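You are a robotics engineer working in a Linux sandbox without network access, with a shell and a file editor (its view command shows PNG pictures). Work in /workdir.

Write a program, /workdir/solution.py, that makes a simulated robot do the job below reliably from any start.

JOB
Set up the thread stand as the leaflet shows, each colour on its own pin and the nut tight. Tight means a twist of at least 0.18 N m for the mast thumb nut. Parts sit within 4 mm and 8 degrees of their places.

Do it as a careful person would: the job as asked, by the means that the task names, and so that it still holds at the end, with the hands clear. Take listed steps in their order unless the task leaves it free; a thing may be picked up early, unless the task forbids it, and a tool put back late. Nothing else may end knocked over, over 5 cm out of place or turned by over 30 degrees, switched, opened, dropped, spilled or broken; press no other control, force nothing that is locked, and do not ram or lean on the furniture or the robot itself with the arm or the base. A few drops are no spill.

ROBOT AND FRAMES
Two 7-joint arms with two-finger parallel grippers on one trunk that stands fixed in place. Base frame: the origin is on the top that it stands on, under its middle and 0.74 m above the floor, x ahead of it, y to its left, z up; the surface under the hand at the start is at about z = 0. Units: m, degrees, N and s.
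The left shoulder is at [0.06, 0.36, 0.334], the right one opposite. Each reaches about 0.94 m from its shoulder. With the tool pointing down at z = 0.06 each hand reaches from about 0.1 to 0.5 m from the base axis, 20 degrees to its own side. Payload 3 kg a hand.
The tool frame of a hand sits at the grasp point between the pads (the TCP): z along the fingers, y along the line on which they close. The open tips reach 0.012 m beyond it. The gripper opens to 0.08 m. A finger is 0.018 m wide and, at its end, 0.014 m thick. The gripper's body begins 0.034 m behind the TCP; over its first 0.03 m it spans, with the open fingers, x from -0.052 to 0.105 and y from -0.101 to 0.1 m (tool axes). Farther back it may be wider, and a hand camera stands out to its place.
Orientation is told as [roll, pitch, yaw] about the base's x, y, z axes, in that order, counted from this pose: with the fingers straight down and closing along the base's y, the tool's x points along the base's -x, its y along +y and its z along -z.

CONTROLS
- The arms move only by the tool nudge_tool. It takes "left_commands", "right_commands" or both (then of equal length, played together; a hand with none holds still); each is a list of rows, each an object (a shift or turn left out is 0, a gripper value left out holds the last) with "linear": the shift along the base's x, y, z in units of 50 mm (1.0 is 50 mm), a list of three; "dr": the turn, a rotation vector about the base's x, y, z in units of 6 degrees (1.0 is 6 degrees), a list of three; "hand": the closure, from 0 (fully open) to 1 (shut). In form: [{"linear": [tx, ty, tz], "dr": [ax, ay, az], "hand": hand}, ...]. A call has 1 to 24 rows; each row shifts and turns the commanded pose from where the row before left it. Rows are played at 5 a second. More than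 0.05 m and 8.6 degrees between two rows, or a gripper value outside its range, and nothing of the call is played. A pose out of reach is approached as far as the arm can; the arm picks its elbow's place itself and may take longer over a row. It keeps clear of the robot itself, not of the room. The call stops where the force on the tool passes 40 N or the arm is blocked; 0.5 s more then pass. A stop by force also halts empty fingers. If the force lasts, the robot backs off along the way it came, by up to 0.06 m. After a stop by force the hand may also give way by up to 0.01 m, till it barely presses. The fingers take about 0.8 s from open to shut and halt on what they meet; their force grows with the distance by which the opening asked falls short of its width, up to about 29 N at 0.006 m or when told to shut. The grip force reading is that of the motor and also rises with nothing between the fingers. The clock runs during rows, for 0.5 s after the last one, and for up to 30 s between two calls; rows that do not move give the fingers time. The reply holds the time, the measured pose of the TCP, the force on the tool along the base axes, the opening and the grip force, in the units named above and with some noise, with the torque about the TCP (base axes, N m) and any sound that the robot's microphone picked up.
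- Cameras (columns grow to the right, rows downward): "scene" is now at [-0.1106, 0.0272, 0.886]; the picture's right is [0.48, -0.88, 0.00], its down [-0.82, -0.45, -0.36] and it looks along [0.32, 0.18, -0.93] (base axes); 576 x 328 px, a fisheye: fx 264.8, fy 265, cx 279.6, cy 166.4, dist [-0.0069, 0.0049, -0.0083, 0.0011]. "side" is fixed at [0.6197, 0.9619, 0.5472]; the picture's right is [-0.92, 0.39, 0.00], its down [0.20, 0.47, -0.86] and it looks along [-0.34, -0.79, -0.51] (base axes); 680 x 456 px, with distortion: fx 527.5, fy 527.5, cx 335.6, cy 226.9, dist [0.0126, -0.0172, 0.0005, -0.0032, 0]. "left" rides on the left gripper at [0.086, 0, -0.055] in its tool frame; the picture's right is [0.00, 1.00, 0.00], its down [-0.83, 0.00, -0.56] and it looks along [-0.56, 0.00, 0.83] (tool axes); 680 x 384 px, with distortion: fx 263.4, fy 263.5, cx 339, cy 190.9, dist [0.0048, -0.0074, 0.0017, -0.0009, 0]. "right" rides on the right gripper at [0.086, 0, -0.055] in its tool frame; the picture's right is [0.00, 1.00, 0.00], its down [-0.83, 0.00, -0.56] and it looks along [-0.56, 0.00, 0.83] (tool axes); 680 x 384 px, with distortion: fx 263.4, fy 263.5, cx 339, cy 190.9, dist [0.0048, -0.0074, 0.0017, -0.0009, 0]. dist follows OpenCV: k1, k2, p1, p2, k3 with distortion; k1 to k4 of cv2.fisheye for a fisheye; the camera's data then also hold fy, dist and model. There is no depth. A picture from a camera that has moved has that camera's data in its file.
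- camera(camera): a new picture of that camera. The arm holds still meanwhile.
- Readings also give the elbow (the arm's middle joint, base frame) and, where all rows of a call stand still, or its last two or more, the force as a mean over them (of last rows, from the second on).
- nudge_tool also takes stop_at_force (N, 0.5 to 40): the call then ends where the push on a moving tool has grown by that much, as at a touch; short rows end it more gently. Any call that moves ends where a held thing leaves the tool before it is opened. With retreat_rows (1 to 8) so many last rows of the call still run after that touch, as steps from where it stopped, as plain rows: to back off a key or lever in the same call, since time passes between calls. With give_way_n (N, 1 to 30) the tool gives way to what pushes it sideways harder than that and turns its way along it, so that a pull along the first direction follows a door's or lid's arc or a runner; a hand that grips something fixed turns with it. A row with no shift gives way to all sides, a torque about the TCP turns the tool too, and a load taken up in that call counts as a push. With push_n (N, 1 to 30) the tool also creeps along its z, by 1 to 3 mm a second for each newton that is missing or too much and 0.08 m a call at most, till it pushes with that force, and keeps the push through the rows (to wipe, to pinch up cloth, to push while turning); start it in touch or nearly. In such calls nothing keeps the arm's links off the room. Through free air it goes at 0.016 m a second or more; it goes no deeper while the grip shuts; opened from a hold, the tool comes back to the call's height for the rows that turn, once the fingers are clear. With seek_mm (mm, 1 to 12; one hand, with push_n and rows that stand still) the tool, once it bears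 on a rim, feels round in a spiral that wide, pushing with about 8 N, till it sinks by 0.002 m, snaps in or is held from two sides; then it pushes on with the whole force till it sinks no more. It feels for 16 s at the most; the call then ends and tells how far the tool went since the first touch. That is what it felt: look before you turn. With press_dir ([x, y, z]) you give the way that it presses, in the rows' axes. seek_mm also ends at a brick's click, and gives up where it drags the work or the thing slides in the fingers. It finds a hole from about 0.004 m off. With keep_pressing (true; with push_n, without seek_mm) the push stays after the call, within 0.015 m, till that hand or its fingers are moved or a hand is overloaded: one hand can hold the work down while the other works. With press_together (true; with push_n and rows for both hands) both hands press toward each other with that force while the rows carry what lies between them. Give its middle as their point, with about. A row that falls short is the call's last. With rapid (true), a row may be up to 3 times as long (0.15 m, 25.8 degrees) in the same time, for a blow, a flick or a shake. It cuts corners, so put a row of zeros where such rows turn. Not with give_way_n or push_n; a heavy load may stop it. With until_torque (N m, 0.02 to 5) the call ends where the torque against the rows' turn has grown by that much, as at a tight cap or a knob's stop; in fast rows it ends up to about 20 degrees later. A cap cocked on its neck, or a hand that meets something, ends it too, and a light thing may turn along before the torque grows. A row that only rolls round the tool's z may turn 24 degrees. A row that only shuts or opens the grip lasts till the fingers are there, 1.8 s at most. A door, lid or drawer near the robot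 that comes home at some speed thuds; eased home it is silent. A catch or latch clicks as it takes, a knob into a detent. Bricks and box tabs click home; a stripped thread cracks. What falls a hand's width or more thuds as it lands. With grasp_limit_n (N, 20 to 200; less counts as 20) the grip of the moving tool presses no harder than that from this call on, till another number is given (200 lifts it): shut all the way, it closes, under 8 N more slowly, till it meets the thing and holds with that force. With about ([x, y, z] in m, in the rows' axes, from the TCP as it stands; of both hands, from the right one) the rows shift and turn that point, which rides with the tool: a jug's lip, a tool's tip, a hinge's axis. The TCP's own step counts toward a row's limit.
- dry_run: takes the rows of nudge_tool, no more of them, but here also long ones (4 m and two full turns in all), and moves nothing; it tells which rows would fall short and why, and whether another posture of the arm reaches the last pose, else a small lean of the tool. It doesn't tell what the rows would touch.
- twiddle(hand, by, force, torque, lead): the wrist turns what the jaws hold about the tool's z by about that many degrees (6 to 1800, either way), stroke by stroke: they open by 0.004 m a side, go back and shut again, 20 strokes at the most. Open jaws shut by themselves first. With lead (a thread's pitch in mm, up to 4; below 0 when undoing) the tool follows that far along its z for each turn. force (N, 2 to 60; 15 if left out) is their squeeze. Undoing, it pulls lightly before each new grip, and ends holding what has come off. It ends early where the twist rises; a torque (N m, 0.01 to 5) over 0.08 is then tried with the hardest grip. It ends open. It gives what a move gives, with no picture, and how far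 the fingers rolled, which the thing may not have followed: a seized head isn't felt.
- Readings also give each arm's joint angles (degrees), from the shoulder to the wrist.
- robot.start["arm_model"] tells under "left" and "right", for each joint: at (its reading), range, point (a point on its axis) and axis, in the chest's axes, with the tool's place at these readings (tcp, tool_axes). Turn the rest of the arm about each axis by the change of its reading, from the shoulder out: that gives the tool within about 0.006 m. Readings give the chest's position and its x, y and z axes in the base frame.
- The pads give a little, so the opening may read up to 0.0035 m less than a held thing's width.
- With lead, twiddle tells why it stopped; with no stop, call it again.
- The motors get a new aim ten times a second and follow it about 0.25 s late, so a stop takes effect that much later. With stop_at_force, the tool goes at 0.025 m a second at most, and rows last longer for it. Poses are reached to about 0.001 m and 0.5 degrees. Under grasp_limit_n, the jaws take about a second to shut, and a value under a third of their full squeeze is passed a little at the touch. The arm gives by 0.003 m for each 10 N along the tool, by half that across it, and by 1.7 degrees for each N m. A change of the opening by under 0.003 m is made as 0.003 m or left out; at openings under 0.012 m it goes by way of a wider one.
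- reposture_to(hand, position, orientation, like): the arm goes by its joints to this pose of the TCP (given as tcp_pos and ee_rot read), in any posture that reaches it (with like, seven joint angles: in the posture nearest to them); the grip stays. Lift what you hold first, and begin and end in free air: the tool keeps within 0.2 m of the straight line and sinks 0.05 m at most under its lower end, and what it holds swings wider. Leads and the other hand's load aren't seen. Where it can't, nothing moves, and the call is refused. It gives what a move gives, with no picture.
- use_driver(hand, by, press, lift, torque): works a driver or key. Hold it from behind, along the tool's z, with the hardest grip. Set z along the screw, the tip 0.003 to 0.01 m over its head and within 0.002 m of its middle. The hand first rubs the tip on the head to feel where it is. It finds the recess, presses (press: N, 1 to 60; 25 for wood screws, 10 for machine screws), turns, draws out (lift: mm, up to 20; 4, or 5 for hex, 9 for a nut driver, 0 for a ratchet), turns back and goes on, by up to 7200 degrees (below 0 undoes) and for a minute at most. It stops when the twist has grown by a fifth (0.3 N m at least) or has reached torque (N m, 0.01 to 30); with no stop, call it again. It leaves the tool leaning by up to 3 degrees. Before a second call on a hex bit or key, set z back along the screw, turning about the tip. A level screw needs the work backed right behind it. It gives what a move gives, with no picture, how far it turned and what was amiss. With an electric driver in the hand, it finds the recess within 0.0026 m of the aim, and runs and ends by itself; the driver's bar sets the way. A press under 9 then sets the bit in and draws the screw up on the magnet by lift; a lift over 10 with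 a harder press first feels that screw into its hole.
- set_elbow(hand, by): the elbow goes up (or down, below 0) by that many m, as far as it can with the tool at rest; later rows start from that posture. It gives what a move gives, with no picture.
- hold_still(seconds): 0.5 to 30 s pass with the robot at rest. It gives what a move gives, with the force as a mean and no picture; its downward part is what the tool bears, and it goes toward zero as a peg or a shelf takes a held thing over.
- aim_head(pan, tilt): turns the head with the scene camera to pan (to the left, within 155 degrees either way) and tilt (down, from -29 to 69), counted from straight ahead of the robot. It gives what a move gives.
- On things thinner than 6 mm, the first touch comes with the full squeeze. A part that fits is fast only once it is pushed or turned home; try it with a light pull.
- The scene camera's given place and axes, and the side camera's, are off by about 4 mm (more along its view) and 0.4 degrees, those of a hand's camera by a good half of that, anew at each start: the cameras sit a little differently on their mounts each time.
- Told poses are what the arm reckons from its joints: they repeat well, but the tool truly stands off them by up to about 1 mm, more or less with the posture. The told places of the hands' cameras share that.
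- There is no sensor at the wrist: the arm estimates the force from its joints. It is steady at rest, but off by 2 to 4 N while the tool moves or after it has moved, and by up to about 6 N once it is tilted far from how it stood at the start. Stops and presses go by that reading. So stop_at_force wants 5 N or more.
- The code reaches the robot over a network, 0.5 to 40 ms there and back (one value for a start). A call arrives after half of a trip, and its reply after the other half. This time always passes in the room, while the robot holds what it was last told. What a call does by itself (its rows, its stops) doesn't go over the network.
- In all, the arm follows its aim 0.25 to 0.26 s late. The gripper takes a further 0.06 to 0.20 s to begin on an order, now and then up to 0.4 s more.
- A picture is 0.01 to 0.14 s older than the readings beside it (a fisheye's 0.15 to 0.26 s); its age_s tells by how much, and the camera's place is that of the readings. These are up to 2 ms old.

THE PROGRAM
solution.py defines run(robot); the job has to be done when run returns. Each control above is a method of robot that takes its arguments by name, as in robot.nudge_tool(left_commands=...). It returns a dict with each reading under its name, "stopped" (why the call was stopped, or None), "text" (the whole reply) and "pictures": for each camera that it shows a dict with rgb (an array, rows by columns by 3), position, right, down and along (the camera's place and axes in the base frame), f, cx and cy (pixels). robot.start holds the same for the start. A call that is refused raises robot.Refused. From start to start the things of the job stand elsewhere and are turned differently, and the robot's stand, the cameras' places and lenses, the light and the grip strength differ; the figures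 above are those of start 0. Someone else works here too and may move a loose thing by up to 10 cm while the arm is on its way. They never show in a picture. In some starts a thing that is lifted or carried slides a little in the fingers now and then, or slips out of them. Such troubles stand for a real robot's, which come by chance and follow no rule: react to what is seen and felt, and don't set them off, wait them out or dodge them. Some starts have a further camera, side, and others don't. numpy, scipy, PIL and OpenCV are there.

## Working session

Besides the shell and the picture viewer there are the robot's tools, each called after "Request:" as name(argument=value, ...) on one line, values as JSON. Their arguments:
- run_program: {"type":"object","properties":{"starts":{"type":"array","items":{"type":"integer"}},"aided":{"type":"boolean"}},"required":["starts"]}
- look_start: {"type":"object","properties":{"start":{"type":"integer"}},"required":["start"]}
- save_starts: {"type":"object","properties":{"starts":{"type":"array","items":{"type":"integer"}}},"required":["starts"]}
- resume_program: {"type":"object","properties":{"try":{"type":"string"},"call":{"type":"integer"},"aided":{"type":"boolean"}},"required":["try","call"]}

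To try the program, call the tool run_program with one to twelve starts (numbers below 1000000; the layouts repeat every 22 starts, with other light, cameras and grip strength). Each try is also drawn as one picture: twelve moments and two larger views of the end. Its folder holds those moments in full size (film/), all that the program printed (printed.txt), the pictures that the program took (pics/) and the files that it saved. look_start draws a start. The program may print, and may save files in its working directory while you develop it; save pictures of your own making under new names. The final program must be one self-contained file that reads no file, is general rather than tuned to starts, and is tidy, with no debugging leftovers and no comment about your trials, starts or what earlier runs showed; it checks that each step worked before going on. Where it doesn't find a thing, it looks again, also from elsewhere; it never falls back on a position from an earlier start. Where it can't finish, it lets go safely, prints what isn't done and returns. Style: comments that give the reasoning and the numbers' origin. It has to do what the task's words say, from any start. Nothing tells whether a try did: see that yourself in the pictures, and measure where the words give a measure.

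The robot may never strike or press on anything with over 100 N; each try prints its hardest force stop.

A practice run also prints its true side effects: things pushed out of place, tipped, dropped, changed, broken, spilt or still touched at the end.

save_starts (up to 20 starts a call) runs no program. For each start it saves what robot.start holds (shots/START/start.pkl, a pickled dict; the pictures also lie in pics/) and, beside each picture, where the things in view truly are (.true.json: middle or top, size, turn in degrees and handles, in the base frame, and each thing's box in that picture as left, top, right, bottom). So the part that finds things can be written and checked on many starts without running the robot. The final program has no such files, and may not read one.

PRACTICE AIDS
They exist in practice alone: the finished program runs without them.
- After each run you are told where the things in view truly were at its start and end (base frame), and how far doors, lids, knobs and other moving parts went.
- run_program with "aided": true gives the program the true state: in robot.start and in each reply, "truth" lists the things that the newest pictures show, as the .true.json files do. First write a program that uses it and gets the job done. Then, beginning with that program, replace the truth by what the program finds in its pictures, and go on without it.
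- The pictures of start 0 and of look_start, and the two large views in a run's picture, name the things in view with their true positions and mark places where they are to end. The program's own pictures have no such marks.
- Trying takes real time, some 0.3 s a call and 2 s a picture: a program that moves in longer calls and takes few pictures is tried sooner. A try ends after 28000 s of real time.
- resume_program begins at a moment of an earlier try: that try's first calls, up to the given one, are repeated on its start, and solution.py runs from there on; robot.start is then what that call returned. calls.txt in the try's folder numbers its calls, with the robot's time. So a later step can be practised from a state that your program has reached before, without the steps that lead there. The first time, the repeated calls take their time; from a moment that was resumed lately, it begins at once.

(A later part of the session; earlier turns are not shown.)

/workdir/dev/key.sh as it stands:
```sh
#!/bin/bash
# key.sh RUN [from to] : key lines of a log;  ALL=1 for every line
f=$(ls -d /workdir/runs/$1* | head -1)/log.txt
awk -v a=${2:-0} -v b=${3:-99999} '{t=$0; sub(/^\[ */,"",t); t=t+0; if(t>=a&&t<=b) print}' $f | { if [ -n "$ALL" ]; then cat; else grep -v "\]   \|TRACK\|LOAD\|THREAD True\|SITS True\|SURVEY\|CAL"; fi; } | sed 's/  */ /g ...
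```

Request:
run_program(starts=[155,156,157,158,159,160,161,162,163,165,166,167])

```text
start 155: the program ran to its end; ended at 1406 s after 664 calls; force stops 0; side effects: none; picture: runs/038_start155/film.png
truly, at the start (base frame, m): thread stand base middle [0.355, 0.05, 0.045], turned -90.0 degrees; cone pad middle [0.181, -0.103, 0.005], turned -123.0 degrees; cone holder middle [0.42, -0.11, 0.033], turned -90.0 degrees; overlock cone middle [0.463, 0.315, 0.067], turned 6.0 degrees; cone pad middle [0.341, -0.293, 0.013], turned -30.0 degrees; cone holder middle [0.404, -0.207, 0.033], turned -142.0 degrees; overlock cone middle [0.183, 0.302, 0.059], turned -6.0 degrees; cone pad middle [0.181, -0.28, 0.005], turned 57.0 degrees; cone holder middle [0.415, -0.285, 0.033], turned -90.0 degrees; overlock cone middle [0.26, 0.238, 0.067], turned -92.0 degrees; cone pad middle [0.321, -0.14, 0.013], turned 153.0 degrees; cone holder middle [0.485, -0.102, 0.033], turned -111.0 degrees; overlock cone middle [0.374, 0.231, 0.067], turned -3.0 degrees; square mast middle [0.483, -0.245, 0.118], turned -90.0 degrees; thread guide arm middle [0.323, 0.424, 0.018], turned -2.0 degrees; thread guide arm middle [0.324, 0.474, 0.018], turned -2.0 degrees
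truly, at the end (base frame, m): thread stand base middle [0.355, 0.05, 0.045], turned -90.0 degrees; cone pad middle [0.297, -0.009, 0.019], turned -105.0 degrees; cone holder middle [0.297, -0.009, 0.049], turned -70.0 degrees; overlock cone middle [0.413, 0.108, 0.083], turned -34.0 degrees; cone pad middle [0.412, 0.108, 0.019], turned 119.0 degrees; cone holder middle [0.297, 0.107, 0.049], turned -101.0 degrees; overlock cone middle [0.414, -0.009, 0.083], turned -26.0 degrees; cone pad middle [0.412, -0.008, 0.019], turned 24.0 degrees; cone holder middle [0.414, -0.008, 0.049], turned -40.0 degrees; overlock cone middle [0.296, 0.108, 0.083], turned 119.0 degrees; cone pad middle [0.297, 0.108, 0.019], turned 171.0 degrees; cone holder middle [0.413, 0.107, 0.049], turned -81.0 degrees; overlock cone middle [0.296, -0.009, 0.083], turned -108.0 degrees; square mast middle [0.355, 0.05, 0.124], turned -46.0 degrees; thread guide arm middle [0.355, 0.05, 0.217], turned -137.0 degrees; thread guide arm middle [0.355, 0.05, 0.193], turned -46.0 degrees
[ 114.7   31 c92 p28] survey 18 parts
[1405.5  143 c628 p123] The thread stand is set up, and its nut is tight.
[1405.5  143 c628 p123] END

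start 156: the program ran to its end; ended at 1323 s after 617 calls; force stops 0; side effects: none; picture: runs/038_start156/film.png
truly, at the start (base frame, m): thread stand base middle [0.355, -0.05, 0.045], turned -90.0 degrees; cone pad middle [0.253, -0.212, 0.013], turned -90.0 degrees; cone holder middle [0.479, -0.395, 0.033], turned 156.0 degrees; overlock cone middle [0.446, 0.107, 0.067], turned 6.0 degrees; cone pad middle [0.232, -0.3, 0.013], turned 135.0 degrees; cone holder middle [0.415, -0.29, 0.033], turned -90.0 degrees; overlock cone middle [0.185, 0.22, 0.059], turned 143.0 degrees; cone pad middle [0.222, -0.39, 0.013], turned 88.0 degrees; cone holder middle [0.387, -0.358, 0.033], turned 87.0 degrees; overlock cone middle [0.246, 0.126, 0.067], turned -11.0 degrees; cone pad middle [0.339, -0.243, 0.013], turned -3.0 degrees; cone holder middle [0.469, -0.195, 0.033], turned -162.0 degrees; overlock cone middle [0.383, 0.193, 0.067], turned 89.0 degrees; square mast middle [0.483, -0.345, 0.118], turned -90.0 degrees; thread guide arm middle [0.32, 0.31, 0.018], turned 0.0 degrees; thread guide arm middle [0.32, 0.36, 0.018], turned 0.0 degrees
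truly, at the end (base frame, m): thread stand base middle [0.354, -0.051, 0.045], turned -89.0 degrees; cone pad middle [0.296, 0.008, 0.019], turned -90.0 degrees; cone holder middle [0.413, -0.108, 0.049], turned -163.0 degrees; overlock cone middle [0.412, 0.008, 0.083], turned -4.0 degrees; cone pad middle [0.412, 0.007, 0.019], turned 5.0 degrees; cone holder middle [0.296, 0.007, 0.049], turned -49.0 degrees; overlock cone middle [0.413, -0.109, 0.083], turned -167.0 degrees; cone pad middle [0.413, -0.108, 0.019], turned 97.0 degrees; cone holder middle [0.297, -0.108, 0.049], turned 138.0 degrees; overlock cone middle [0.296, 0.007, 0.083], turned -20.0 degrees; cone pad middle [0.297, -0.108, 0.019], turned -2.0 degrees; cone holder middle [0.412, 0.007, 0.049], turned -141.0 degrees; overlock cone middle [0.296, -0.109, 0.083], turned -20.0 degrees; square mast middle [0.355, -0.051, 0.124], turned -44.0 degrees; thread guide arm middle [0.354, -0.051, 0.193], turned -44.0 degrees; thread guide arm middle [0.355, -0.051, 0.217], turned -130.0 degrees
[ 131.1   63 c95 p28] survey 18 parts
[1323.0  184 c583 p118] The thread stand is set up, and its nut is tight.
[1323.0  184 c583 p118] END

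start 157: the program ran to its end; ended at 1477 s after 698 calls; force stops 0; side effects: none; picture: runs/038_start157/film.png
truly, at the start (base frame, m): thread stand base middle [0.355, -0.05, 0.045], turned -90.0 degrees; cone pad middle [0.253, -0.212, 0.013], turned -90.0 degrees; cone holder middle [0.42, -0.21, 0.033], turned -90.0 degrees; overlock cone middle [0.376, 0.242, 0.067], turned 177.0 degrees; cone pad middle [0.22, -0.299, 0.013], turned 140.0 degrees; cone holder middle [0.426, -0.331, 0.033], turned -109.0 degrees; overlock cone middle [0.263, 0.218, 0.067], turned -90.0 degrees; cone pad middle [0.212, -0.398, 0.012], turned 111.0 degrees; cone holder middle [0.437, -0.403, 0.033], turned 147.0 degrees; overlock cone middle [0.117, 0.118, 0.059], turned 107.0 degrees; cone pad middle [0.34, -0.212, 0.013], turned -90.0 degrees; cone holder middle [0.485, -0.26, 0.033], turned -90.0 degrees; overlock cone middle [0.45, 0.109, 0.067], turned 61.0 degrees; square mast middle [0.483, -0.345, 0.118], turned -90.0 degrees; thread guide arm middle [0.32, 0.31, 0.018], turned 0.0 degrees; thread guide arm middle [0.32, 0.36, 0.018], turned 0.0 degrees
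truly, at the end (base frame, m): thread stand base middle [0.355, -0.05, 0.045], turned -90.0 degrees; cone pad middle [0.297, -0.108, 0.019], turned -80.0 degrees; cone holder middle [0.297, 0.008, 0.049], turned -61.0 degrees; overlock cone middle [0.414, 0.008, 0.083], turned 158.0 degrees; cone pad middle [0.413, 0.007, 0.019], turned 92.0 degrees; cone holder middle [0.413, 0.008, 0.049], turned -79.0 degrees; overlock cone middle [0.412, -0.108, 0.083], turned -90.0 degrees; cone pad middle [0.413, -0.108, 0.019], turned 30.0 degrees; cone holder middle [0.413, -0.107, 0.049], turned 137.0 degrees; overlock cone middle [0.297, 0.007, 0.083], turned 46.0 degrees; cone pad middle [0.297, 0.008, 0.019], turned -40.0 degrees; cone holder middle [0.297, -0.108, 0.049], turned -60.0 degrees; overlock cone middle [0.297, -0.108, 0.083], turned -44.0 degrees; square mast middle [0.355, -0.05, 0.124], turned -45.0 degrees; thread guide arm middle [0.355, -0.05, 0.193], turned -45.0 degrees; thread guide arm middle [0.355, -0.05, 0.217], turned 45.0 degrees
[ 123.5   51 c95 p28] survey 18 parts
[1035.9  161 c511 p101] Once more: the spacer has slipped out of the fingers.
[1197.4  174 c593 p117] Once more: things have changed round a nut.
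[1238.8  181 c610 p120] Once more: the nut has slipped out of the fingers.
[1476.8  186 c660 p129] The thread stand is set up, and its nut is tight.
[1476.8  186 c660 p129] END

start 158: the program ran to its end; ended at 1554 s after 748 calls; force stops 0; side effects: none; picture: runs/038_start158/film.png
truly, at the start (base frame, m): thread stand base middle [0.416, 0.143, 0.045], turned -91.0 degrees; cone pad middle [0.22, -0.001, 0.013], turned 4.0 degrees; cone holder middle [0.42, -0.01, 0.033], turned -90.0 degrees; overlock cone middle [0.345, 0.338, 0.067], turned -91.0 degrees; cone pad middle [0.343, -0.095, 0.013], turned -79.0 degrees; cone holder middle [0.415, -0.09, 0.033], turned -90.0 degrees; overlock cone middle [0.27, 0.444, 0.067], turned 114.0 degrees; cone pad middle [0.148, -0.191, 0.005], turned -31.0 degrees; cone holder middle [0.45, -0.193, 0.033], turned 158.0 degrees; overlock cone middle [0.251, 0.34, 0.067], turned -91.0 degrees; cone pad middle [0.34, -0.012, 0.013], turned -90.0 degrees; cone holder middle [0.485, -0.06, 0.033], turned -90.0 degrees; overlock cone middle [0.38, 0.429, 0.067], turned -27.0 degrees; square mast middle [0.483, -0.145, 0.118], turned -90.0 degrees; thread guide arm middle [0.312, 0.527, 0.018], turned -1.0 degrees; thread guide arm middle [0.313, 0.577, 0.018], turned -1.0 degrees
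truly, at the end (base frame, m): thread stand base middle [0.416, 0.143, 0.045], turned -91.0 degrees; cone pad middle [0.359, 0.201, 0.019], turned 4.0 degrees; cone holder middle [0.359, 0.203, 0.049], turned -71.0 degrees; overlock cone middle [0.475, 0.198, 0.083], turned 92.0 degrees; cone pad middle [0.358, 0.086, 0.019], turned -67.0 degrees; cone holder middle [0.357, 0.087, 0.049], turned -70.0 degrees; overlock cone middle [0.474, 0.084, 0.083], turned 22.0 degrees; cone pad middle [0.474, 0.084, 0.019], turned 15.0 degrees; cone holder middle [0.473, 0.084, 0.049], turned 127.0 degrees; overlock cone middle [0.36, 0.202, 0.083], turned -5.0 degrees; cone pad middle [0.475, 0.201, 0.019], turned -86.0 degrees; cone holder middle [0.476, 0.2, 0.049], turned -70.0 degrees; overlock cone middle [0.357, 0.087, 0.083], turned 180.0 degrees; square mast middle [0.417, 0.143, 0.124], turned -45.0 degrees; thread guide arm middle [0.417, 0.143, 0.217], turned -132.0 degrees; thread guide arm middle [0.416, 0.143, 0.193], turned -48.0 degrees
[ 136.0   68 c99 p28] survey 18 parts
[ 262.8   89 c142 p35] Once more: the pad has slipped out of the fingers.
[ 864.4  155 c431 p86] Once more: the cone has slipped out of the fingers.
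[ 998.4  179 c500 p101] Once more: the green cone does not come to rest over its seat.
[1292.8  192 c654 p129] Once more: the nut has slipped out of the fingers.
[1554.3  196 c710 p138] The thread stand is set up, and its nut is tight.
[1554.3  196 c710 p138] END

start 159: the program ran to its end; ended at 1566 s after 790 calls; force stops 0; side effects: none; picture: runs/038_start159/film.png
truly, at the start (base frame, m): thread stand base middle [0.355, 0.05, 0.045], turned -90.0 degrees; cone pad middle [0.253, -0.112, 0.013], turned -90.0 degrees; cone holder middle [0.42, -0.11, 0.033], turned -90.0 degrees; overlock cone middle [0.357, 0.222, 0.067], turned -90.0 degrees; cone pad middle [0.253, -0.2, 0.013], turned -90.0 degrees; cone holder middle [0.411, -0.21, 0.033], turned 127.0 degrees; overlock cone middle [0.237, 0.321, 0.067], turned 175.0 degrees; cone pad middle [0.14, -0.221, 0.005], turned -167.0 degrees; cone holder middle [0.461, -0.291, 0.033], turned 86.0 degrees; overlock cone middle [0.273, 0.236, 0.067], turned 163.0 degrees; cone pad middle [0.34, -0.112, 0.013], turned -90.0 degrees; cone holder middle [0.485, -0.16, 0.033], turned -90.0 degrees; overlock cone middle [0.357, 0.318, 0.067], turned -90.0 degrees; square mast middle [0.483, -0.245, 0.118], turned -90.0 degrees; thread guide arm middle [0.32, 0.41, 0.018], turned 0.0 degrees; thread guide arm middle [0.32, 0.46, 0.018], turned 0.0 degrees
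truly, at the end (base frame, m): thread stand base middle [0.355, 0.05, 0.045], turned -90.0 degrees; cone pad middle [0.297, -0.009, 0.019], turned -70.0 degrees; cone holder middle [0.298, -0.008, 0.049], turned -69.0 degrees; overlock cone middle [0.413, 0.108, 0.083], turned -109.0 degrees; cone pad middle [0.413, 0.108, 0.019], turned -39.0 degrees; cone holder middle [0.297, 0.109, 0.049], turned 127.0 degrees; overlock cone middle [0.412, -0.008, 0.083], turned 147.0 degrees; cone pad middle [0.413, -0.008, 0.019], turned -85.0 degrees; cone holder middle [0.413, -0.009, 0.049], turned 126.0 degrees; overlock cone middle [0.298, 0.109, 0.083], turned 164.0 degrees; cone pad middle [0.297, 0.109, 0.019], turned -97.0 degrees; cone holder middle [0.413, 0.107, 0.049], turned -59.0 degrees; overlock cone middle [0.297, -0.007, 0.083], turned -161.0 degrees; square mast middle [0.355, 0.05, 0.124], turned -45.0 degrees; thread guide arm middle [0.355, 0.05, 0.217], turned 44.0 degrees; thread guide arm middle [0.355, 0.05, 0.193], turned -46.0 degrees
[ 122.9   64 c93 p28] survey 18 parts
[ 672.8  129 c343 p73] The mast has met the rim of its seat.
[ 689.3  129 c358 p76] The mast has met the rim of its seat.
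[ 698.4  129 c365 p77] The mast has met the rim of its seat.
[ 710.2  130 c374 p78] The mast has met the rim of its seat.
[ 722.5  130 c383 p79] The mast has met the rim of its seat.
[ 732.7  130 c392 p81] The mast has met the rim of its seat.
[ 747.4  130 c407 p85] The mast has met the rim of its seat.
[ 748.8  130 c408 p85] Once more: the mast does not go on.
[ 998.7  171 c530 p106] Once more: the cone does not come free.
[1010.6  176 c535 p107] Once more: a cone is not where it was.
[1174.5  187 c622 p125] Once more: things have changed round a spacer.
[1316.8  191 c695 p139] Once more: the nut has slipped out of the fingers.
[1566.2  196 c751 p148] The thread stand is set up, and its nut is tight.
[1566.2  196 c751 p148] END

start 160: the program ran to its end; ended at 1578 s after 718 calls; force stops 0; side effects: none; picture: runs/038_start160/film.png
truly, at the start (base frame, m): thread stand base middle [0.356, -0.004, 0.045], turned -91.0 degrees; cone pad middle [0.168, -0.212, 0.005], turned -93.0 degrees; cone holder middle [0.42, -0.16, 0.033], turned -90.0 degrees; overlock cone middle [0.357, 0.172, 0.067], turned -90.0 degrees; cone pad middle [0.253, -0.25, 0.013], turned -90.0 degrees; cone holder middle [0.459, -0.23, 0.033], turned -18.0 degrees; overlock cone middle [0.132, 0.241, 0.059], turned -128.0 degrees; cone pad middle [0.253, -0.338, 0.013], turned -90.0 degrees; cone holder middle [0.431, -0.309, 0.033], turned 168.0 degrees; overlock cone middle [0.264, 0.194, 0.067], turned -76.0 degrees; cone pad middle [0.34, -0.162, 0.013], turned -90.0 degrees; cone holder middle [0.34, -0.344, 0.033], turned -179.0 degrees; overlock cone middle [0.444, 0.197, 0.067], turned -161.0 degrees; square mast middle [0.483, -0.295, 0.118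], turned -90.0 degrees; thread guide arm middle [0.32, 0.36, 0.018], turned 0.0 degrees; thread guide arm middle [0.32, 0.41, 0.018], turned 0.0 degrees
truly, at the end (base frame, m): thread stand base middle [0.357, -0.004, 0.045], turned -91.0 degrees; cone pad middle [0.416, 0.053, 0.019], turned -54.0 degrees; cone holder middle [0.299, 0.056, 0.049], turned -65.0 degrees; overlock cone middle [0.416, 0.053, 0.083], turned -93.0 degrees; cone pad middle [0.298, -0.061, 0.019], turned -62.0 degrees; cone holder middle [0.298, -0.06, 0.049], turned 11.0 degrees; overlock cone middle [0.414, -0.063, 0.083], turned -178.0 degrees; cone pad middle [0.413, -0.063, 0.019], turned -51.0 degrees; cone holder middle [0.413, -0.062, 0.049], turned 148.0 degrees; overlock cone middle [0.301, 0.055, 0.083], turned -87.0 degrees; cone pad middle [0.3, 0.055, 0.019], turned -63.0 degrees; cone holder middle [0.415, 0.054, 0.049], turned -160.0 degrees; overlock cone middle [0.298, -0.061, 0.083], turned 87.0 degrees; square mast middle [0.357, -0.004, 0.124], turned -45.0 degrees; thread guide arm middle [0.357, -0.004, 0.217], turned 40.0 degrees; thread guide arm middle [0.357, -0.004, 0.193], turned 133.0 degrees
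[ 129.8   46 c95 p28] survey 18 parts
[ 378.9   95 c190 p45] Once more: things have changed round a pad.
[1200.1  196 c572 p115] Once more: a nut is not where it was.
[1577.9  215 c678 p130] The thread stand is set up, and its nut is tight.
[1577.9  215 c678 p130] END

start 161: the program ran to its end; ended at 1415 s after 666 calls; force stops 0; side effects: none; picture: runs/038_start161/film.png
truly, at the start (base frame, m): thread stand base middle [0.384, -0.145, 0.045], turned -88.0 degrees; cone pad middle [0.253, -0.312, 0.013], turned -90.0 degrees; cone holder middle [0.42, -0.31, 0.033], turned -90.0 degrees; overlock cone middle [0.455, 0.098, 0.067], turned 127.0 degrees; cone pad middle [0.253, -0.4, 0.013], turned -90.0 degrees; cone holder middle [0.415, -0.39, 0.033], turned -90.0 degrees; overlock cone middle [0.145, 0.149, 0.059], turned -105.0 degrees; cone pad middle [0.157, -0.465, 0.005], turned 135.0 degrees; cone holder middle [0.474, -0.509, 0.033], turned -89.0 degrees; overlock cone middle [0.138, 0.022, 0.059], turned -169.0 degrees; cone pad middle [0.34, -0.312, 0.013], turned -90.0 degrees; cone holder middle [0.485, -0.36, 0.033], turned -90.0 degrees; overlock cone middle [0.357, 0.118, 0.067], turned -90.0 degrees; square mast middle [0.483, -0.445, 0.118], turned -90.0 degrees; thread guide arm middle [0.32, 0.21, 0.018], turned 0.0 degrees; thread guide arm middle [0.32, 0.26, 0.018], turned 0.0 degrees
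truly, at the end (base frame, m): thread stand base middle [0.384, -0.145, 0.045], turned -88.0 degrees; cone pad middle [0.44, -0.085, 0.019], turned -39.0 degrees; cone holder middle [0.324, -0.089, 0.049], turned -48.0 degrees; overlock cone middle [0.441, -0.085, 0.083], turned 109.0 degrees; cone pad middle [0.329, -0.204, 0.019], turned -50.0 degrees; cone holder middle [0.44, -0.085, 0.049], turned -58.0 degrees; overlock cone middle [0.444, -0.201, 0.083], turned -93.0 degrees; cone pad middle [0.445, -0.2, 0.019], turned -150.0 degrees; cone holder middle [0.445, -0.201, 0.049], turned -47.0 degrees; overlock cone middle [0.324, -0.089, 0.083], turned -47.0 degrees; cone pad middle [0.324, -0.089, 0.019], turned -30.0 degrees; cone holder middle [0.328, -0.205, 0.049], turned 142.0 degrees; overlock cone middle [0.328, -0.204, 0.083], turned -178.0 degrees; square mast middle [0.384, -0.145, 0.124], turned -43.0 degrees; thread guide arm middle [0.384, -0.145, 0.193], turned -44.0 degrees; thread guide arm middle [0.384, -0.145, 0.217], turned 46.0 degrees
[ 141.2   57 c102 p28] survey 18 parts
[1415.1  184 c630 p121] The thread stand is set up, and its nut is tight.
[1415.1  184 c630 p121] END

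start 162: the program ran to its end; ended at 1415 s after 666 calls; force stops 0; side effects: none; picture: runs/038_start162/film.png
truly, at the start (base frame, m): thread stand base middle [0.352, -0.145, 0.045], turned -91.0 degrees; cone pad middle [0.253, -0.312, 0.013], turned -90.0 degrees; cone holder middle [0.42, -0.31, 0.033], turned -90.0 degrees; overlock cone middle [0.394, 0.009, 0.067], turned -171.0 degrees; cone pad middle [0.253, -0.4, 0.013], turned -90.0 degrees; cone holder middle [0.415, -0.39, 0.033], turned -90.0 degrees; overlock cone middle [0.263, 0.118, 0.067], turned -90.0 degrees; cone pad middle [0.14, -0.52, 0.005], turned 34.0 degrees; cone holder middle [0.451, -0.503, 0.033], turned 149.0 degrees; overlock cone middle [0.141, 0.053, 0.059], turned 106.0 degrees; cone pad middle [0.34, -0.312, 0.013], turned -90.0 degrees; cone holder middle [0.485, -0.36, 0.033], turned -90.0 degrees; overlock cone middle [0.44, 0.136, 0.067], turned -153.0 degrees; square mast middle [0.483, -0.445, 0.118], turned -90.0 degrees; thread guide arm middle [0.32, 0.21, 0.018], turned 0.0 degrees; thread guide arm middle [0.32, 0.26, 0.018], turned 0.0 degrees
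truly, at the end (base frame, m): thread stand base middle [0.352, -0.145, 0.045], turned -91.0 degrees; cone pad middle [0.293, -0.202, 0.019], turned -60.0 degrees; cone holder middle [0.293, -0.202, 0.049], turned -61.0 degrees; overlock cone middle [0.411, -0.088, 0.083], turned -122.0 degrees; cone pad middle [0.411, -0.088, 0.019], turned -122.0 degrees; cone holder middle [0.294, -0.086, 0.049], turned -111.0 degrees; overlock cone middle [0.408, -0.204, 0.083], turned -111.0 degrees; cone pad middle [0.41, -0.203, 0.019], turned 167.0 degrees; cone holder middle [0.409, -0.204, 0.049], turned -143.0 degrees; overlock cone middle [0.294, -0.087, 0.083], turned -134.0 degrees; cone pad middle [0.295, -0.086, 0.019], turned -82.0 degrees; cone holder middle [0.41, -0.088, 0.049], turned -81.0 degrees; overlock cone middle [0.292, -0.201, 0.083], turned 106.0 degrees; square mast middle [0.352, -0.145, 0.124], turned -48.0 degrees; thread guide arm middle [0.352, -0.145, 0.193], turned -48.0 degrees; thread guide arm middle [0.352, -0.145, 0.217], turned 39.0 degrees
[ 124.4   57 c97 p28] survey 18 parts
[1224.5  196 c607 p122] The nut has met the rim of its seat.
[1414.6  198 c630 p126] The thread stand is set up, and its nut is tight.
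[1414.6  198 c630 p126] END

start 163: the program ran to its end; ended at 1343 s after 632 calls; force stops 0; side effects: none; picture: runs/038_start163/film.png
truly, at the start (base frame, m): thread stand base middle [0.369, 0.149, 0.045], turned -91.0 degrees; cone pad middle [0.253, -0.012, 0.013], turned -90.0 degrees; cone holder middle [0.42, -0.01, 0.033], turned -90.0 degrees; overlock cone middle [0.375, 0.306, 0.067], turned 4.0 degrees; cone pad middle [0.253, -0.1, 0.013], turned -90.0 degrees; cone holder middle [0.415, -0.09, 0.033], turned -90.0 degrees; overlock cone middle [0.222, 0.422, 0.067], turned -17.0 degrees; cone pad middle [0.148, -0.216, 0.005], turned -91.0 degrees; cone holder middle [0.415, -0.185, 0.033], turned -90.0 degrees; overlock cone middle [0.276, 0.321, 0.067], turned -1.0 degrees; cone pad middle [0.34, -0.012, 0.013], turned -90.0 degrees; cone holder middle [0.335, -0.104, 0.033], turned -160.0 degrees; overlock cone middle [0.472, 0.363, 0.067], turned 48.0 degrees; square mast middle [0.483, -0.145, 0.118], turned -90.0 degrees; thread guide arm middle [0.325, 0.509, 0.018], turned -1.0 degrees; thread guide arm middle [0.325, 0.559, 0.018], turned -1.0 degrees
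truly, at the end (base frame, m): thread stand base middle [0.369, 0.149, 0.045], turned -91.0 degrees; cone pad middle [0.31, 0.092, 0.019], turned -91.0 degrees; cone holder middle [0.428, 0.207, 0.049], turned -80.0 degrees; overlock cone middle [0.428, 0.207, 0.083], turned -7.0 degrees; cone pad middle [0.428, 0.205, 0.019], turned -51.0 degrees; cone holder middle [0.31, 0.093, 0.049], turned -71.0 degrees; overlock cone middle [0.426, 0.09, 0.083], turned -129.0 degrees; cone pad middle [0.426, 0.09, 0.019], turned -33.0 degrees; cone holder middle [0.426, 0.09, 0.049], turned -51.0 degrees; overlock cone middle [0.311, 0.208, 0.083], turned 109.0 degrees; cone pad middle [0.313, 0.208, 0.019], turned -109.0 degrees; cone holder middle [0.313, 0.208, 0.049], turned -141.0 degrees; overlock cone middle [0.31, 0.092, 0.083], turned -93.0 degrees; square mast middle [0.369, 0.149, 0.124], turned -47.0 degrees; thread guide arm middle [0.369, 0.149, 0.217], turned 42.0 degrees; thread guide arm middle [0.37, 0.149, 0.193], turned -47.0 degrees
[ 139.8   64 c97 p28] survey 18 parts
[1343.0  164 c598 p119] The thread stand is set up, and its nut is tight.
[1343.0  164 c598 p119] END

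start 165: the program ran to its end; ended at 1340 s after 632 calls; force stops 0; side effects: none; picture: runs/038_start165/film.png
truly, at the start (base frame, m): thread stand base middle [0.412, -0.005, 0.045], turned 1.0 degrees; cone pad middle [0.253, -0.162, 0.013], turned -90.0 degrees; cone holder middle [0.42, -0.16, 0.033], turned -90.0 degrees; overlock cone middle [0.429, 0.163, 0.067], turned -92.0 degrees; cone pad middle [0.228, -0.241, 0.013], turned -180.0 degrees; cone holder middle [0.404, -0.247, 0.033], turned -40.0 degrees; overlock cone middle [0.295, 0.262, 0.067], turned 156.0 degrees; cone pad middle [0.253, -0.338, 0.013], turned -90.0 degrees; cone holder middle [0.396, -0.33, 0.033], turned 44.0 degrees; overlock cone middle [0.157, 0.186, 0.059], turned -48.0 degrees; cone pad middle [0.34, -0.162, 0.013], turned -90.0 degrees; cone holder middle [0.485, -0.21, 0.033], turned -90.0 degrees; overlock cone middle [0.418, 0.268, 0.067], turned -125.0 degrees; square mast middle [0.483, -0.295, 0.118], turned -90.0 degrees; thread guide arm middle [0.32, 0.36, 0.018], turned 0.0 degrees; thread guide arm middle [0.32, 0.41, 0.018], turned 0.0 degrees
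truly, at the end (base frame, m): thread stand base middle [0.411, -0.005, 0.045], turned 1.0 degrees; cone pad middle [0.47, -0.062, 0.019], turned -68.0 degrees; cone holder middle [0.47, -0.062, 0.049], turned -79.0 degrees; overlock cone middle [0.352, 0.055, 0.083], turned -87.0 degrees; cone pad middle [0.351, 0.051, 0.019], turned -139.0 degrees; cone holder middle [0.357, -0.056, 0.049], turned -19.0 degrees; overlock cone middle [0.467, 0.057, 0.083], turned -111.0 degrees; cone pad middle [0.468, 0.054, 0.019], turned -170.0 degrees; cone holder middle [0.468, 0.054, 0.049], turned 138.0 degrees; overlock cone middle [0.355, -0.058, 0.083], turned -89.0 degrees; cone pad middle [0.355, -0.064, 0.019], turned -88.0 degrees; cone holder middle [0.352, 0.052, 0.049], turned -56.0 degrees; overlock cone middle [0.471, -0.064, 0.083], turned -173.0 degrees; square mast middle [0.411, -0.005, 0.124], turned -43.0 degrees; thread guide arm middle [0.411, -0.005, 0.217], turned 136.0 degrees; thread guide arm middle [0.411, -0.005, 0.193], turned 46.0 degrees
[ 131.4   56 c93 p28] survey 18 parts
[ 669.4  120 c331 p72] The mast has met the rim of its seat.
[ 676.9  120 c337 p73] The mast has met the rim of its seat.
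[ 688.7  120 c346 p74] The mast has met the rim of its seat.
[1340.2  172 c598 p121] The thread stand is set up, and its nut is tight.
[1340.2  172 c598 p121] END

start 166: the program ran to its end; ended at 1515 s after 739 calls; force stops 0; side effects: none; picture: runs/038_start166/film.png
truly, at the start (base frame, m): thread stand base middle [0.366, 0.058, 0.045], turned -91.0 degrees; cone pad middle [0.213, -0.109, 0.013], turned -102.0 degrees; cone holder middle [0.42, -0.11, 0.033], turned -90.0 degrees; overlock cone middle [0.446, 0.348, 0.067], turned -12.0 degrees; cone pad middle [0.282, -0.288, 0.013], turned -178.0 degrees; cone holder middle [0.403, -0.198, 0.033], turned -146.0 degrees; overlock cone middle [0.25, 0.362, 0.067], turned 14.0 degrees; cone pad middle [0.139, -0.245, 0.005], turned 94.0 degrees; cone holder middle [0.415, -0.285, 0.033], turned -90.0 degrees; overlock cone middle [0.172, 0.266, 0.063], turned 55.0 degrees; cone pad middle [0.34, -0.112, 0.013], turned -90.0 degrees; cone holder middle [0.495, -0.119, 0.033], turned 13.0 degrees; overlock cone middle [0.445, 0.256, 0.067], turned -10.0 degrees; square mast middle [0.483, -0.245, 0.118], turned -90.0 degrees; thread guide arm middle [0.317, 0.429, 0.018], turned -3.0 degrees; thread guide arm middle [0.319, 0.479, 0.018], turned -3.0 degrees
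truly, at the end (base frame, m): thread stand base middle [0.366, 0.058, 0.045], turned -91.0 degrees; cone pad middle [0.309, 0.117, 0.019], turned -55.0 degrees; cone holder middle [0.307, 0.002, 0.049], turned -70.0 degrees; overlock cone middle [0.424, 0.116, 0.083], turned -32.0 degrees; cone pad middle [0.424, 0.116, 0.019], turned -128.0 degrees; cone holder middle [0.308, 0.117, 0.049], turned -107.0 degrees; overlock cone middle [0.424, -0.001, 0.083], turned -17.0 degrees; cone pad middle [0.423, 0.0, 0.019], turned 172.0 degrees; cone holder middle [0.423, 0.0, 0.049], turned -40.0 degrees; overlock cone middle [0.308, 0.118, 0.083], turned -156.0 degrees; cone pad middle [0.307, 0.001, 0.019], turned -82.0 degrees; cone holder middle [0.425, 0.116, 0.049], turned 42.0 degrees; overlock cone middle [0.307, 0.0, 0.083], turned -133.0 degrees; square mast middle [0.366, 0.059, 0.124], turned -46.0 degrees; thread guide arm middle [0.366, 0.059, 0.217], turned -135.0 degrees; thread guide arm middle [0.366, 0.059, 0.193], turned -45.0 degrees
[ 128.2   53 c95 p28] survey 18 parts
[ 179.6   70 c106 p30] Once more: things have changed round a pad.
[1141.0  183 c564 p116] Once more: the upper guide arm does not come to rest over its seat.
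[1162.3  183 c583 p122] Once more: the upper guide arm does not come to rest over its seat.
[1183.5  184 c602 p128] Once more: the upper guide arm does not come to rest over its seat.
[1339.3  187 c681 p140] The nut has met the rim of its seat.
[1514.9  188 c699 p142] The thread stand is set up, and its nut is tight.
[1514.9  188 c699 p142] END

start 167: the program ran to its end; ended at 1684 s after 842 calls; force stops 0; side effects: none; picture: runs/038_start167/film.png
truly, at the start (base frame, m): thread stand base middle [0.355, 0.05, 0.045], turned -90.0 degrees; cone pad middle [0.253, -0.112, 0.013], turned -90.0 degrees; cone holder middle [0.42, -0.11, 0.033], turned -90.0 degrees; overlock cone middle [0.47, 0.209, 0.067], turned 143.0 degrees; cone pad middle [0.305, -0.197, 0.013], turned -29.0 degrees; cone holder middle [0.394, -0.211, 0.033], turned -14.0 degrees; overlock cone middle [0.263, 0.318, 0.067], turned -90.0 degrees; cone pad middle [0.153, -0.245, 0.005], turned 72.0 degrees; cone holder middle [0.444, -0.303, 0.033], turned -169.0 degrees; overlock cone middle [0.306, 0.212, 0.067], turned 108.0 degrees; cone pad middle [0.34, -0.112, 0.013], turned -90.0 degrees; cone holder middle [0.494, -0.131, 0.033], turned -139.0 degrees; overlock cone middle [0.431, 0.336, 0.067], turned 172.0 degrees; square mast middle [0.483, -0.245, 0.118], turned -90.0 degrees; thread guide arm middle [0.32, 0.41, 0.018], turned 0.0 degrees; thread guide arm middle [0.32, 0.46, 0.018], turned 0.0 degrees
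truly, at the end (base frame, m): thread stand base middle [0.355, 0.05, 0.045], turned -90.0 degrees; cone pad middle [0.296, -0.008, 0.019], turned -70.0 degrees; cone holder middle [0.297, -0.007, 0.049], turned -70.0 degrees; overlock cone middle [0.413, 0.108, 0.083], turned 122.0 degrees; cone pad middle [0.413, 0.108, 0.019], turned -20.0 degrees; cone holder middle [0.297, 0.109, 0.049], turned 26.0 degrees; overlock cone middle [0.412, -0.009, 0.083], turned -170.0 degrees; cone pad middle [0.413, -0.008, 0.019], turned 51.0 degrees; cone holder middle [0.413, -0.008, 0.049], turned -108.0 degrees; overlock cone middle [0.296, 0.108, 0.083], turned 108.0 degrees; cone pad middle [0.297, 0.108, 0.019], turned -57.0 degrees; cone holder middle [0.414, 0.108, 0.049], turned -90.0 degrees; overlock cone middle [0.297, -0.008, 0.083], turned 52.0 degrees; square mast middle [0.355, 0.05, 0.124], turned -45.0 degrees; thread guide arm middle [0.355, 0.05, 0.193], turned -45.0 degrees; thread guide arm middle [0.388, 0.077, 0.024], turned -39.0 degrees
[ 125.7   57 c93 p28] survey 18 parts
[ 557.4  111 c274 p60] Once more: the holder has slipped out of the fingers.
[1028.0  162 c505 p99] Once more: the guide arm has slipped out of the fingers.
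[1068.9  167 c528 p104] Once more: the guide arm has slipped out of the fingers.
[1122.8  172 c556 p109] Once more: the guide arm has slipped out of the fingers.
[1178.0  252 c575 p113] Once more: a guide arm is not where it was.
[1412.2  416 c670 p132] Once more: a guide arm is not where it was.
[1482.0  496 c694 p136] Once more: a guide arm is not where it was.
[1648.4  772 c802 p175] Stopping: a guide arm was not found.
[1683.5  772 c805 p175] Not done: upper guide arm, nut, tightening the nut.
[1683.5  772 c805 p175] END
```

```bash
cd /workdir/dev; ALL=1 W=200 ./key.sh 038_start165 400 700 | grep "SITS\|PLAN\|THREAD\|>>>\|TOOK\|MOVED"
```

```text
[ 411.2 109 c201 p47] THREAD True height 25.9 entry 76
[ 415.9 109 c204 p48] SITS True [48] pad [469.3 54.8 15. ] tilt 0.1 yaw 90.7 s0.95 off [-0.3 0. -0.6] 
[ 415.9 110 c204 p48] PLAN right holder [ 404. -246.9 8.6] tilt 0.1 yaw -0.0 s0.96 -> holder for black cost 2.3
[ 440.7 110 c215 p50] TOOK holder [ 403.2 -247.5 122.7] tilt 0.1 yaw -0.3 s0.67 gap 35.6 lean 0
[ 462.9 110 c227 p52] THREAD True height -0.5 entry 66
[ 467.2 110 c230 p53] SITS True [53] holder [353.8 -62.9 24.5] tilt 0.2 yaw 90.8 s0.83 off [ 0.7 -0.5 -0.4] 
[ 467.2 111 c230 p53] PLAN right holder [ 419.9 -159.9 8.7] tilt 0.0 yaw -0.0 s0.95 -> holder for white cost 1.8
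[ 488.4 111 c239 p55] TOOK holder [ 420.1 -159.9 123.7] tilt 0.1 yaw -0.2 s0.74 gap 36.3 lean 0
[ 510.9 112 c250 p57] THREAD True height 0.4 entry 66
[ 515.2 112 c253 p58] SITS True [58] holder [470.3 -61.4 24.6] tilt 0.1 yaw 90.7 s0.80 off [ 0.7 -0.6 0.3] 
[ 515.2 114 c253 p58] PLAN right holder [ 484.8 -210. 8.5] tilt 0.0 yaw -0.1 s0.87 -> holder for green cost 2.0
[ 542.8 115 c264 p60] TOOK holder [ 484.3 -210.7 122.5] tilt 0.1 yaw 0.1 s0.71 gap 35.7 lean 0
[ 566.3 115 c277 p62] THREAD True height 0.1 entry 66
[ 570.7 115 c280 p63] SITS True [63] holder [352.3 53.2 24.9] tilt 0.1 yaw 90.7 s0.82 off [ 0.1 -0.8 0.3] 
[ 570.7 117 c280 p63] PLAN right holder [ 396.1 -329.8 8.8] tilt 0.0 yaw -0.0 s0.93 -> holder for khaki cost 4.1
[ 598.5 118 c291 p65] TOOK holder [ 395.7 -330.1 123. ] tilt 0.1 yaw -0.0 s0.79 gap 35.6 lean 0
[ 625.3 119 c305 p67] THREAD True height 0.3 entry 66
[ 629.9 119 c308 p68] SITS True [68] holder [469.1 55. 24.6] tilt 0.1 yaw 90.7 s0.86 off [-0.4 0.1 1.1] 
[ 629.9 119 c308 p68] PLAN right mast [ 482.3 -294.1 8. ] tilt 0.1 yaw -0.0 s0.82 -> mast cost 3.5
[ 647.0 119 c318 p70] TOOK mast [ 481.5 -293.9 71.8] tilt 0.1 yaw 0.0 s0.88 gap 9.9 lean 0
[ 669.4 120 c331 p72] THREAD False height 30.2 entry 32
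[ 669.4 120 c331 p72] >>> The mast has met the rim of its seat.
[ 676.9 120 c337 p73] THREAD False height 30.2 entry 32
[ 676.9 120 c337 p73] >>> The mast has met the rim of its seat.
[ 688.7 120 c346 p74] THREAD False height 29.8 entry 32
[ 688.7 120 c346 p74] >>> The mast has met the rim of its seat.
[ 697.8 120 c352 p75] THREAD True height -1.2 entry 32
```

View /workdir/runs/038_start165/film.png

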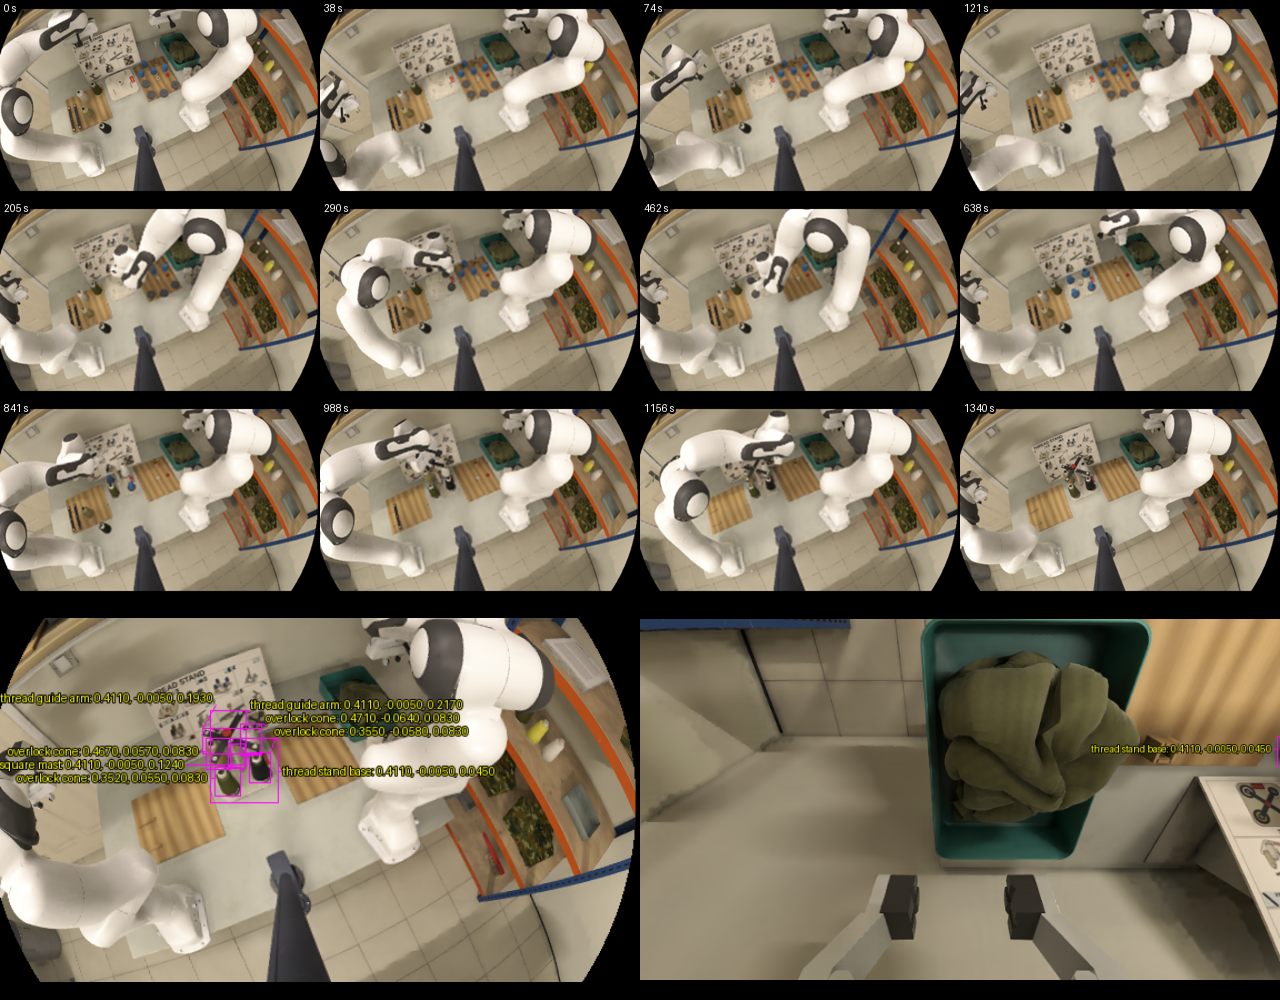

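```bash
cd /workdir/dev; ALL=1 W=210 ./key.sh 038_start165 655 990 | grep "SITS\|PLAN\|THREAD\|>>>\|TOOK\|MOVED\|TRACK\|stopped\|LOAD" | cut -c1-170 | head -70
```

```text
[ 664.3 120 c328 p72] LOAD 72 0.92 hold [ -0.9 1.4 193. ] [-0. 1.6 1.5] moved [4. 0.9 2. ] 
[ 664.3 120 c328 p72] TRACK [71, 72] base [411.4 -3.9 1.1] tilt 0.1 yaw 90.7 s0.69 | 
[ 667.7 120 c330 p72] nudge r 1.6s [410.3 -2.9 238.4] [ -0.1 -1.5 -42.9] F[ 1. -1.3 0.3] gap 9.9 stop_at_force=7 stopped in row 6 (right hand): the force on the tool chan
[ 669.4 120 c331 p72] THREAD False height 30.2 entry 32
[ 669.4 120 c331 p72] >>> The mast has met the rim of its seat.
[ 672.0 120 c334 p73] LOAD 73 0.94 hold [ -0.8 3.2 193.6] [-0. 0.3 0.8] moved [-2.3 0.9 2.6] 
[ 672.0 120 c334 p73] TRACK [71, 73] base [411.2 -4. 0.9] tilt 0.1 yaw 90.8 s0.69 | 
[ 675.2 120 c336 p73] nudge r 1.4s [406.9 0.2 238.7] [ -0.4 -0.5 -43.4] F[ 0.1 -1.9 1.1] gap 9.9 stop_at_force=7 stopped in row 4 (right hand): the force on the tool chan
[ 676.9 120 c337 p73] THREAD False height 30.2 entry 32
[ 676.9 120 c337 p73] >>> The mast has met the rim of its seat.
[ 679.5 120 c340 p74] LOAD 74 0.87 hold [ -1. 3.2 193.5] [-0. 0.4 1. ] moved [-2.1 1.2 2.5] 
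[ 679.5 120 c340 p74] TRACK [71, 74] base [411.4 -4. 1.1] tilt 0.1 yaw 90.8 s0.69 | 
[ 684.1 120 c343 p74] nudge r 1.0s [411.2 -3.4 238.3] [ 0.1 -0.7 -43.3] F[ 0.3 -1.6 0.2] gap 9.9 stop_at_force=7 stopped in row 3 (right hand): the force on the tool chan
[ 687.0 120 c345 p74] nudge r 1.1s [411.1 -3. 238.2] [ 0.1 -0.7 -43.3] F[-2. -0.9 0.8] gap 9.9 stop_at_force=12 give_way_n=3 stopped in row 4 (right hand): the force on t
[ 688.7 120 c346 p74] THREAD False height 29.8 entry 32
[ 688.7 120 c346 p74] >>> The mast has met the rim of its seat.
[ 691.3 120 c349 p75] LOAD 75 0.91 hold [ -0.7 3.5 193.2] [-0. 0.6 0.2] moved [-1.6 0.8 2.2] 
[ 691.3 120 c349 p75] TRACK [71, 75] base [411.3 -4. 1.2] tilt 0.1 yaw 90.7 s0.69 | 
[ 697.8 120 c352 p75] THREAD True height -1.2 entry 32
[ 702.1 120 c355 p76] TRACK [76] base [411.4 -3.9 1.2] tilt 0.1 yaw 90.7 s0.69 | 
[ 702.1 120 c355 p76] SITS True [76] mast [411.4 -3.9 15.2] tilt 0.1 yaw 135.7 s0.90 off [-1.7 -0.3 -1.9] 
[ 702.1 135 c355 p76] PLAN left cone [428.5 163.4 8.6] tilt 0.1 yaw 0.5 s0.84 -> green cone cost 4.2
[ 743.0 136 c369 p78] TOOK cone [428. 163.8 68.8] tilt 0.1 yaw 0.4 s0.86 gap 47.0 lean 0
[ 748.3 136 c373 p79] LOAD 79 0.86 hold [ 0.7 0.5 91.9] [-0.3 0.1 0. ] moved [-0.1 -0.4 -0.2] 
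[ 748.3 136 c373 p79] TRACK [79] base [411.4 -3.9 1.2] tilt 0.1 yaw 90.7 s0.69 | 
[ 755.8 136 c377 p80] LOAD 80 0.90 hold [ 0.2 0.2 92. ] [-0.4 0.1 0. ] moved [-0. 0.3 -0.1] 
[ 755.8 136 c377 p80] TRACK [79, 80] base [411.3 -3.9 1.8] tilt 0.2 yaw 90.8 s0.69 | 
[ 758.1 136 c380 p81] LOAD 81 0.88 hold [ 0.5 0.2 92. ] [-0.3 0.1 0. ] moved [ 0.1 -0. -0.1] 
[ 758.1 136 c380 p81] TRACK [79, 81] base [411.3 -4.1 1.5] tilt 0.2 yaw 90.8 s0.69 | 
[ 767.5 136 c384 p81] THREAD True height -0.6 entry 66
[ 771.7 136 c387 p82] TRACK [82] base [411.2 -3.9 1.6] tilt 0.2 yaw 91.0 s0.69 | 
[ 771.7 136 c387 p82] SITS True [82] cone [352.1 53. 25.5] tilt 0.2 yaw 91.0 s0.90 off [-0.3 -0.2 -0.2] 
[ 771.7 148 c387 p82] PLAN left cone [417. 268.7 8.9] tilt 0.1 yaw -0.1 s0.89 -> white cone cost 4.4
[ 798.0 148 c396 p84] TOOK cone [416.1 269.4 68.7] tilt 0.1 yaw 0.1 s0.77 gap 47.7 lean 0
[ 806.3 148 c401 p85] LOAD 85 0.80 hold [-0.3 0.7 91.3] [ 0. 0.2 -0. ] moved [-0.4 -0.5 0.4] 
[ 806.3 148 c401 p85] TRACK [85] base [412.4 -4.5 1.3] tilt 0.2 yaw 90.8 s0.69 | 
[ 813.6 148 c405 p86] LOAD 86 0.81 hold [-0. 0.7 91.3] [-0.1 0.2 -0. ] moved [-0.2 -0.5 0.4] 
[ 813.6 148 c405 p86] TRACK [85, 86] base [412. -4.4 0.8] tilt 0.3 yaw 90.8 s0.69 | 
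[ 823.1 148 c409 p86] THREAD True height 0.3 entry 66
[ 827.8 148 c412 p87] TRACK [87] base [412. -4.3 1.1] tilt 0.2 yaw 90.7 s0.69 | 
[ 827.8 148 c412 p87] SITS True [87] cone [470.7 -61.6 24.9] tilt 0.2 yaw 90.7 s0.90 off [-0.7 -0.4 0.3] 
[ 827.8 157 c412 p87] PLAN left cone [294.3 262.4 8.6] tilt 0.1 yaw -0.0 s0.80 -> khaki cone cost 6.1
[ 854.5 157 c422 p89] TOOK cone [294.3 262.5 72. ] tilt 0.1 yaw -0.0 s0.73 gap 48.0 lean 20
[ 861.6 157 c427 p90] LOAD 90 0.87 hold [-1.4 0.2 92.3] [-0. -0. 0.] moved [ 0.7 -0.2 -0.1] 
[ 861.6 157 c427 p90] TRACK [90] base [412. -4.3 1.1] tilt 0.2 yaw 90.7 s0.69 | 
[ 869.1 158 c431 p91] LOAD 91 0.92 hold [-1.3 -0.1 92.2] [-0. -0.1 0.1] moved [ 0.4 -0.4 -0.1] 
[ 869.1 158 c431 p91] TRACK [90, 91] base [412. -4.3 1.1] tilt 0.2 yaw 90.7 s0.69 | 
[ 878.8 158 c435 p91] THREAD True height -0.6 entry 66
[ 883.1 158 c438 p92] TRACK [92] base [412. -4.3 1.1] tilt 0.2 yaw 90.7 s0.69 | 
[ 883.1 158 c438 p92] SITS True [92] cone [469.2 54.4 25.4] tilt 0.2 yaw 90.7 s0.90 off [-0.2 0. -0.5] 
[ 883.1 162 c438 p92] PLAN right cone [156. 185.9 0.1] tilt 0.1 yaw -0.2 s0.92 -> black cone cost 6.7
[ 913.4 162 c452 p94] TOOK cone [155.5 185.1 68.1] tilt 0.2 yaw -0.3 s0.91 gap 47.6 lean 0
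[ 920.4 162 c457 p95] LOAD 95 0.83 hold [ 0.7 0.1 92.2] [0. 0. 0.] moved [-0.1 0.6 0.4] 
[ 920.4 162 c457 p95] TRACK [95] base [411.2 -4.4 1. ] tilt 0.1 yaw 90.7 s0.69 | 
[ 928.5 163 c461 p96] LOAD 96 0.86 hold [ 0.6 0.2 92.5] [ 0.2 -0. 0. ] moved [0.1 0.3 0.6] 
[ 928.5 163 c461 p96] TRACK [95, 96] base [411.1 -4.4 1. ] tilt 0.1 yaw 90.8 s0.69 | 
[ 938.1 163 c465 p96] THREAD True height -1.4 entry 66
[ 942.3 163 c468 p97] TRACK [97] base [410.2 -4.6 1.2] tilt 0.1 yaw 91.3 s0.69 | 
[ 942.3 163 c468 p97] SITS True [97] cone [353.5 -63.9 25.1] tilt 0.1 yaw 91.3 s0.74 off [-1.4 1.5 -3.3] 
[ 942.3 164 c468 p97] PLAN left guide arm [318.7 410.5 15.8] tilt 0.0 yaw 0.0 s0.94 -> lower guide arm cost 5.7
[ 974.8 164 c482 p99] TOOK guide arm [318.4 409.9 153.2] tilt 0.0 yaw 0.1 s0.96 gap 19.7 lean 20
[ 980.9 164 c486 p100] LOAD 100 0.96 hold [-0.7 -0.6 8.9] [-0. -0.7 0.1] moved [-0.2 0.6 -0.3] 
[ 985.0 164 c488 p101] LOAD 101 0.92 hold [-0.8 -0.9 9.6] [-0. 0.1 0.1] moved [-0.5 0.9 0.4] 
[ 985.0 164 c488 p101] TRACK [100, 101] base [410.1 -4.9 1.2] tilt 0.1 yaw 91.3 s0.69 | mast [410.4 -4.7 15.4] tilt 0.2 yaw 136.7 s0.90
```

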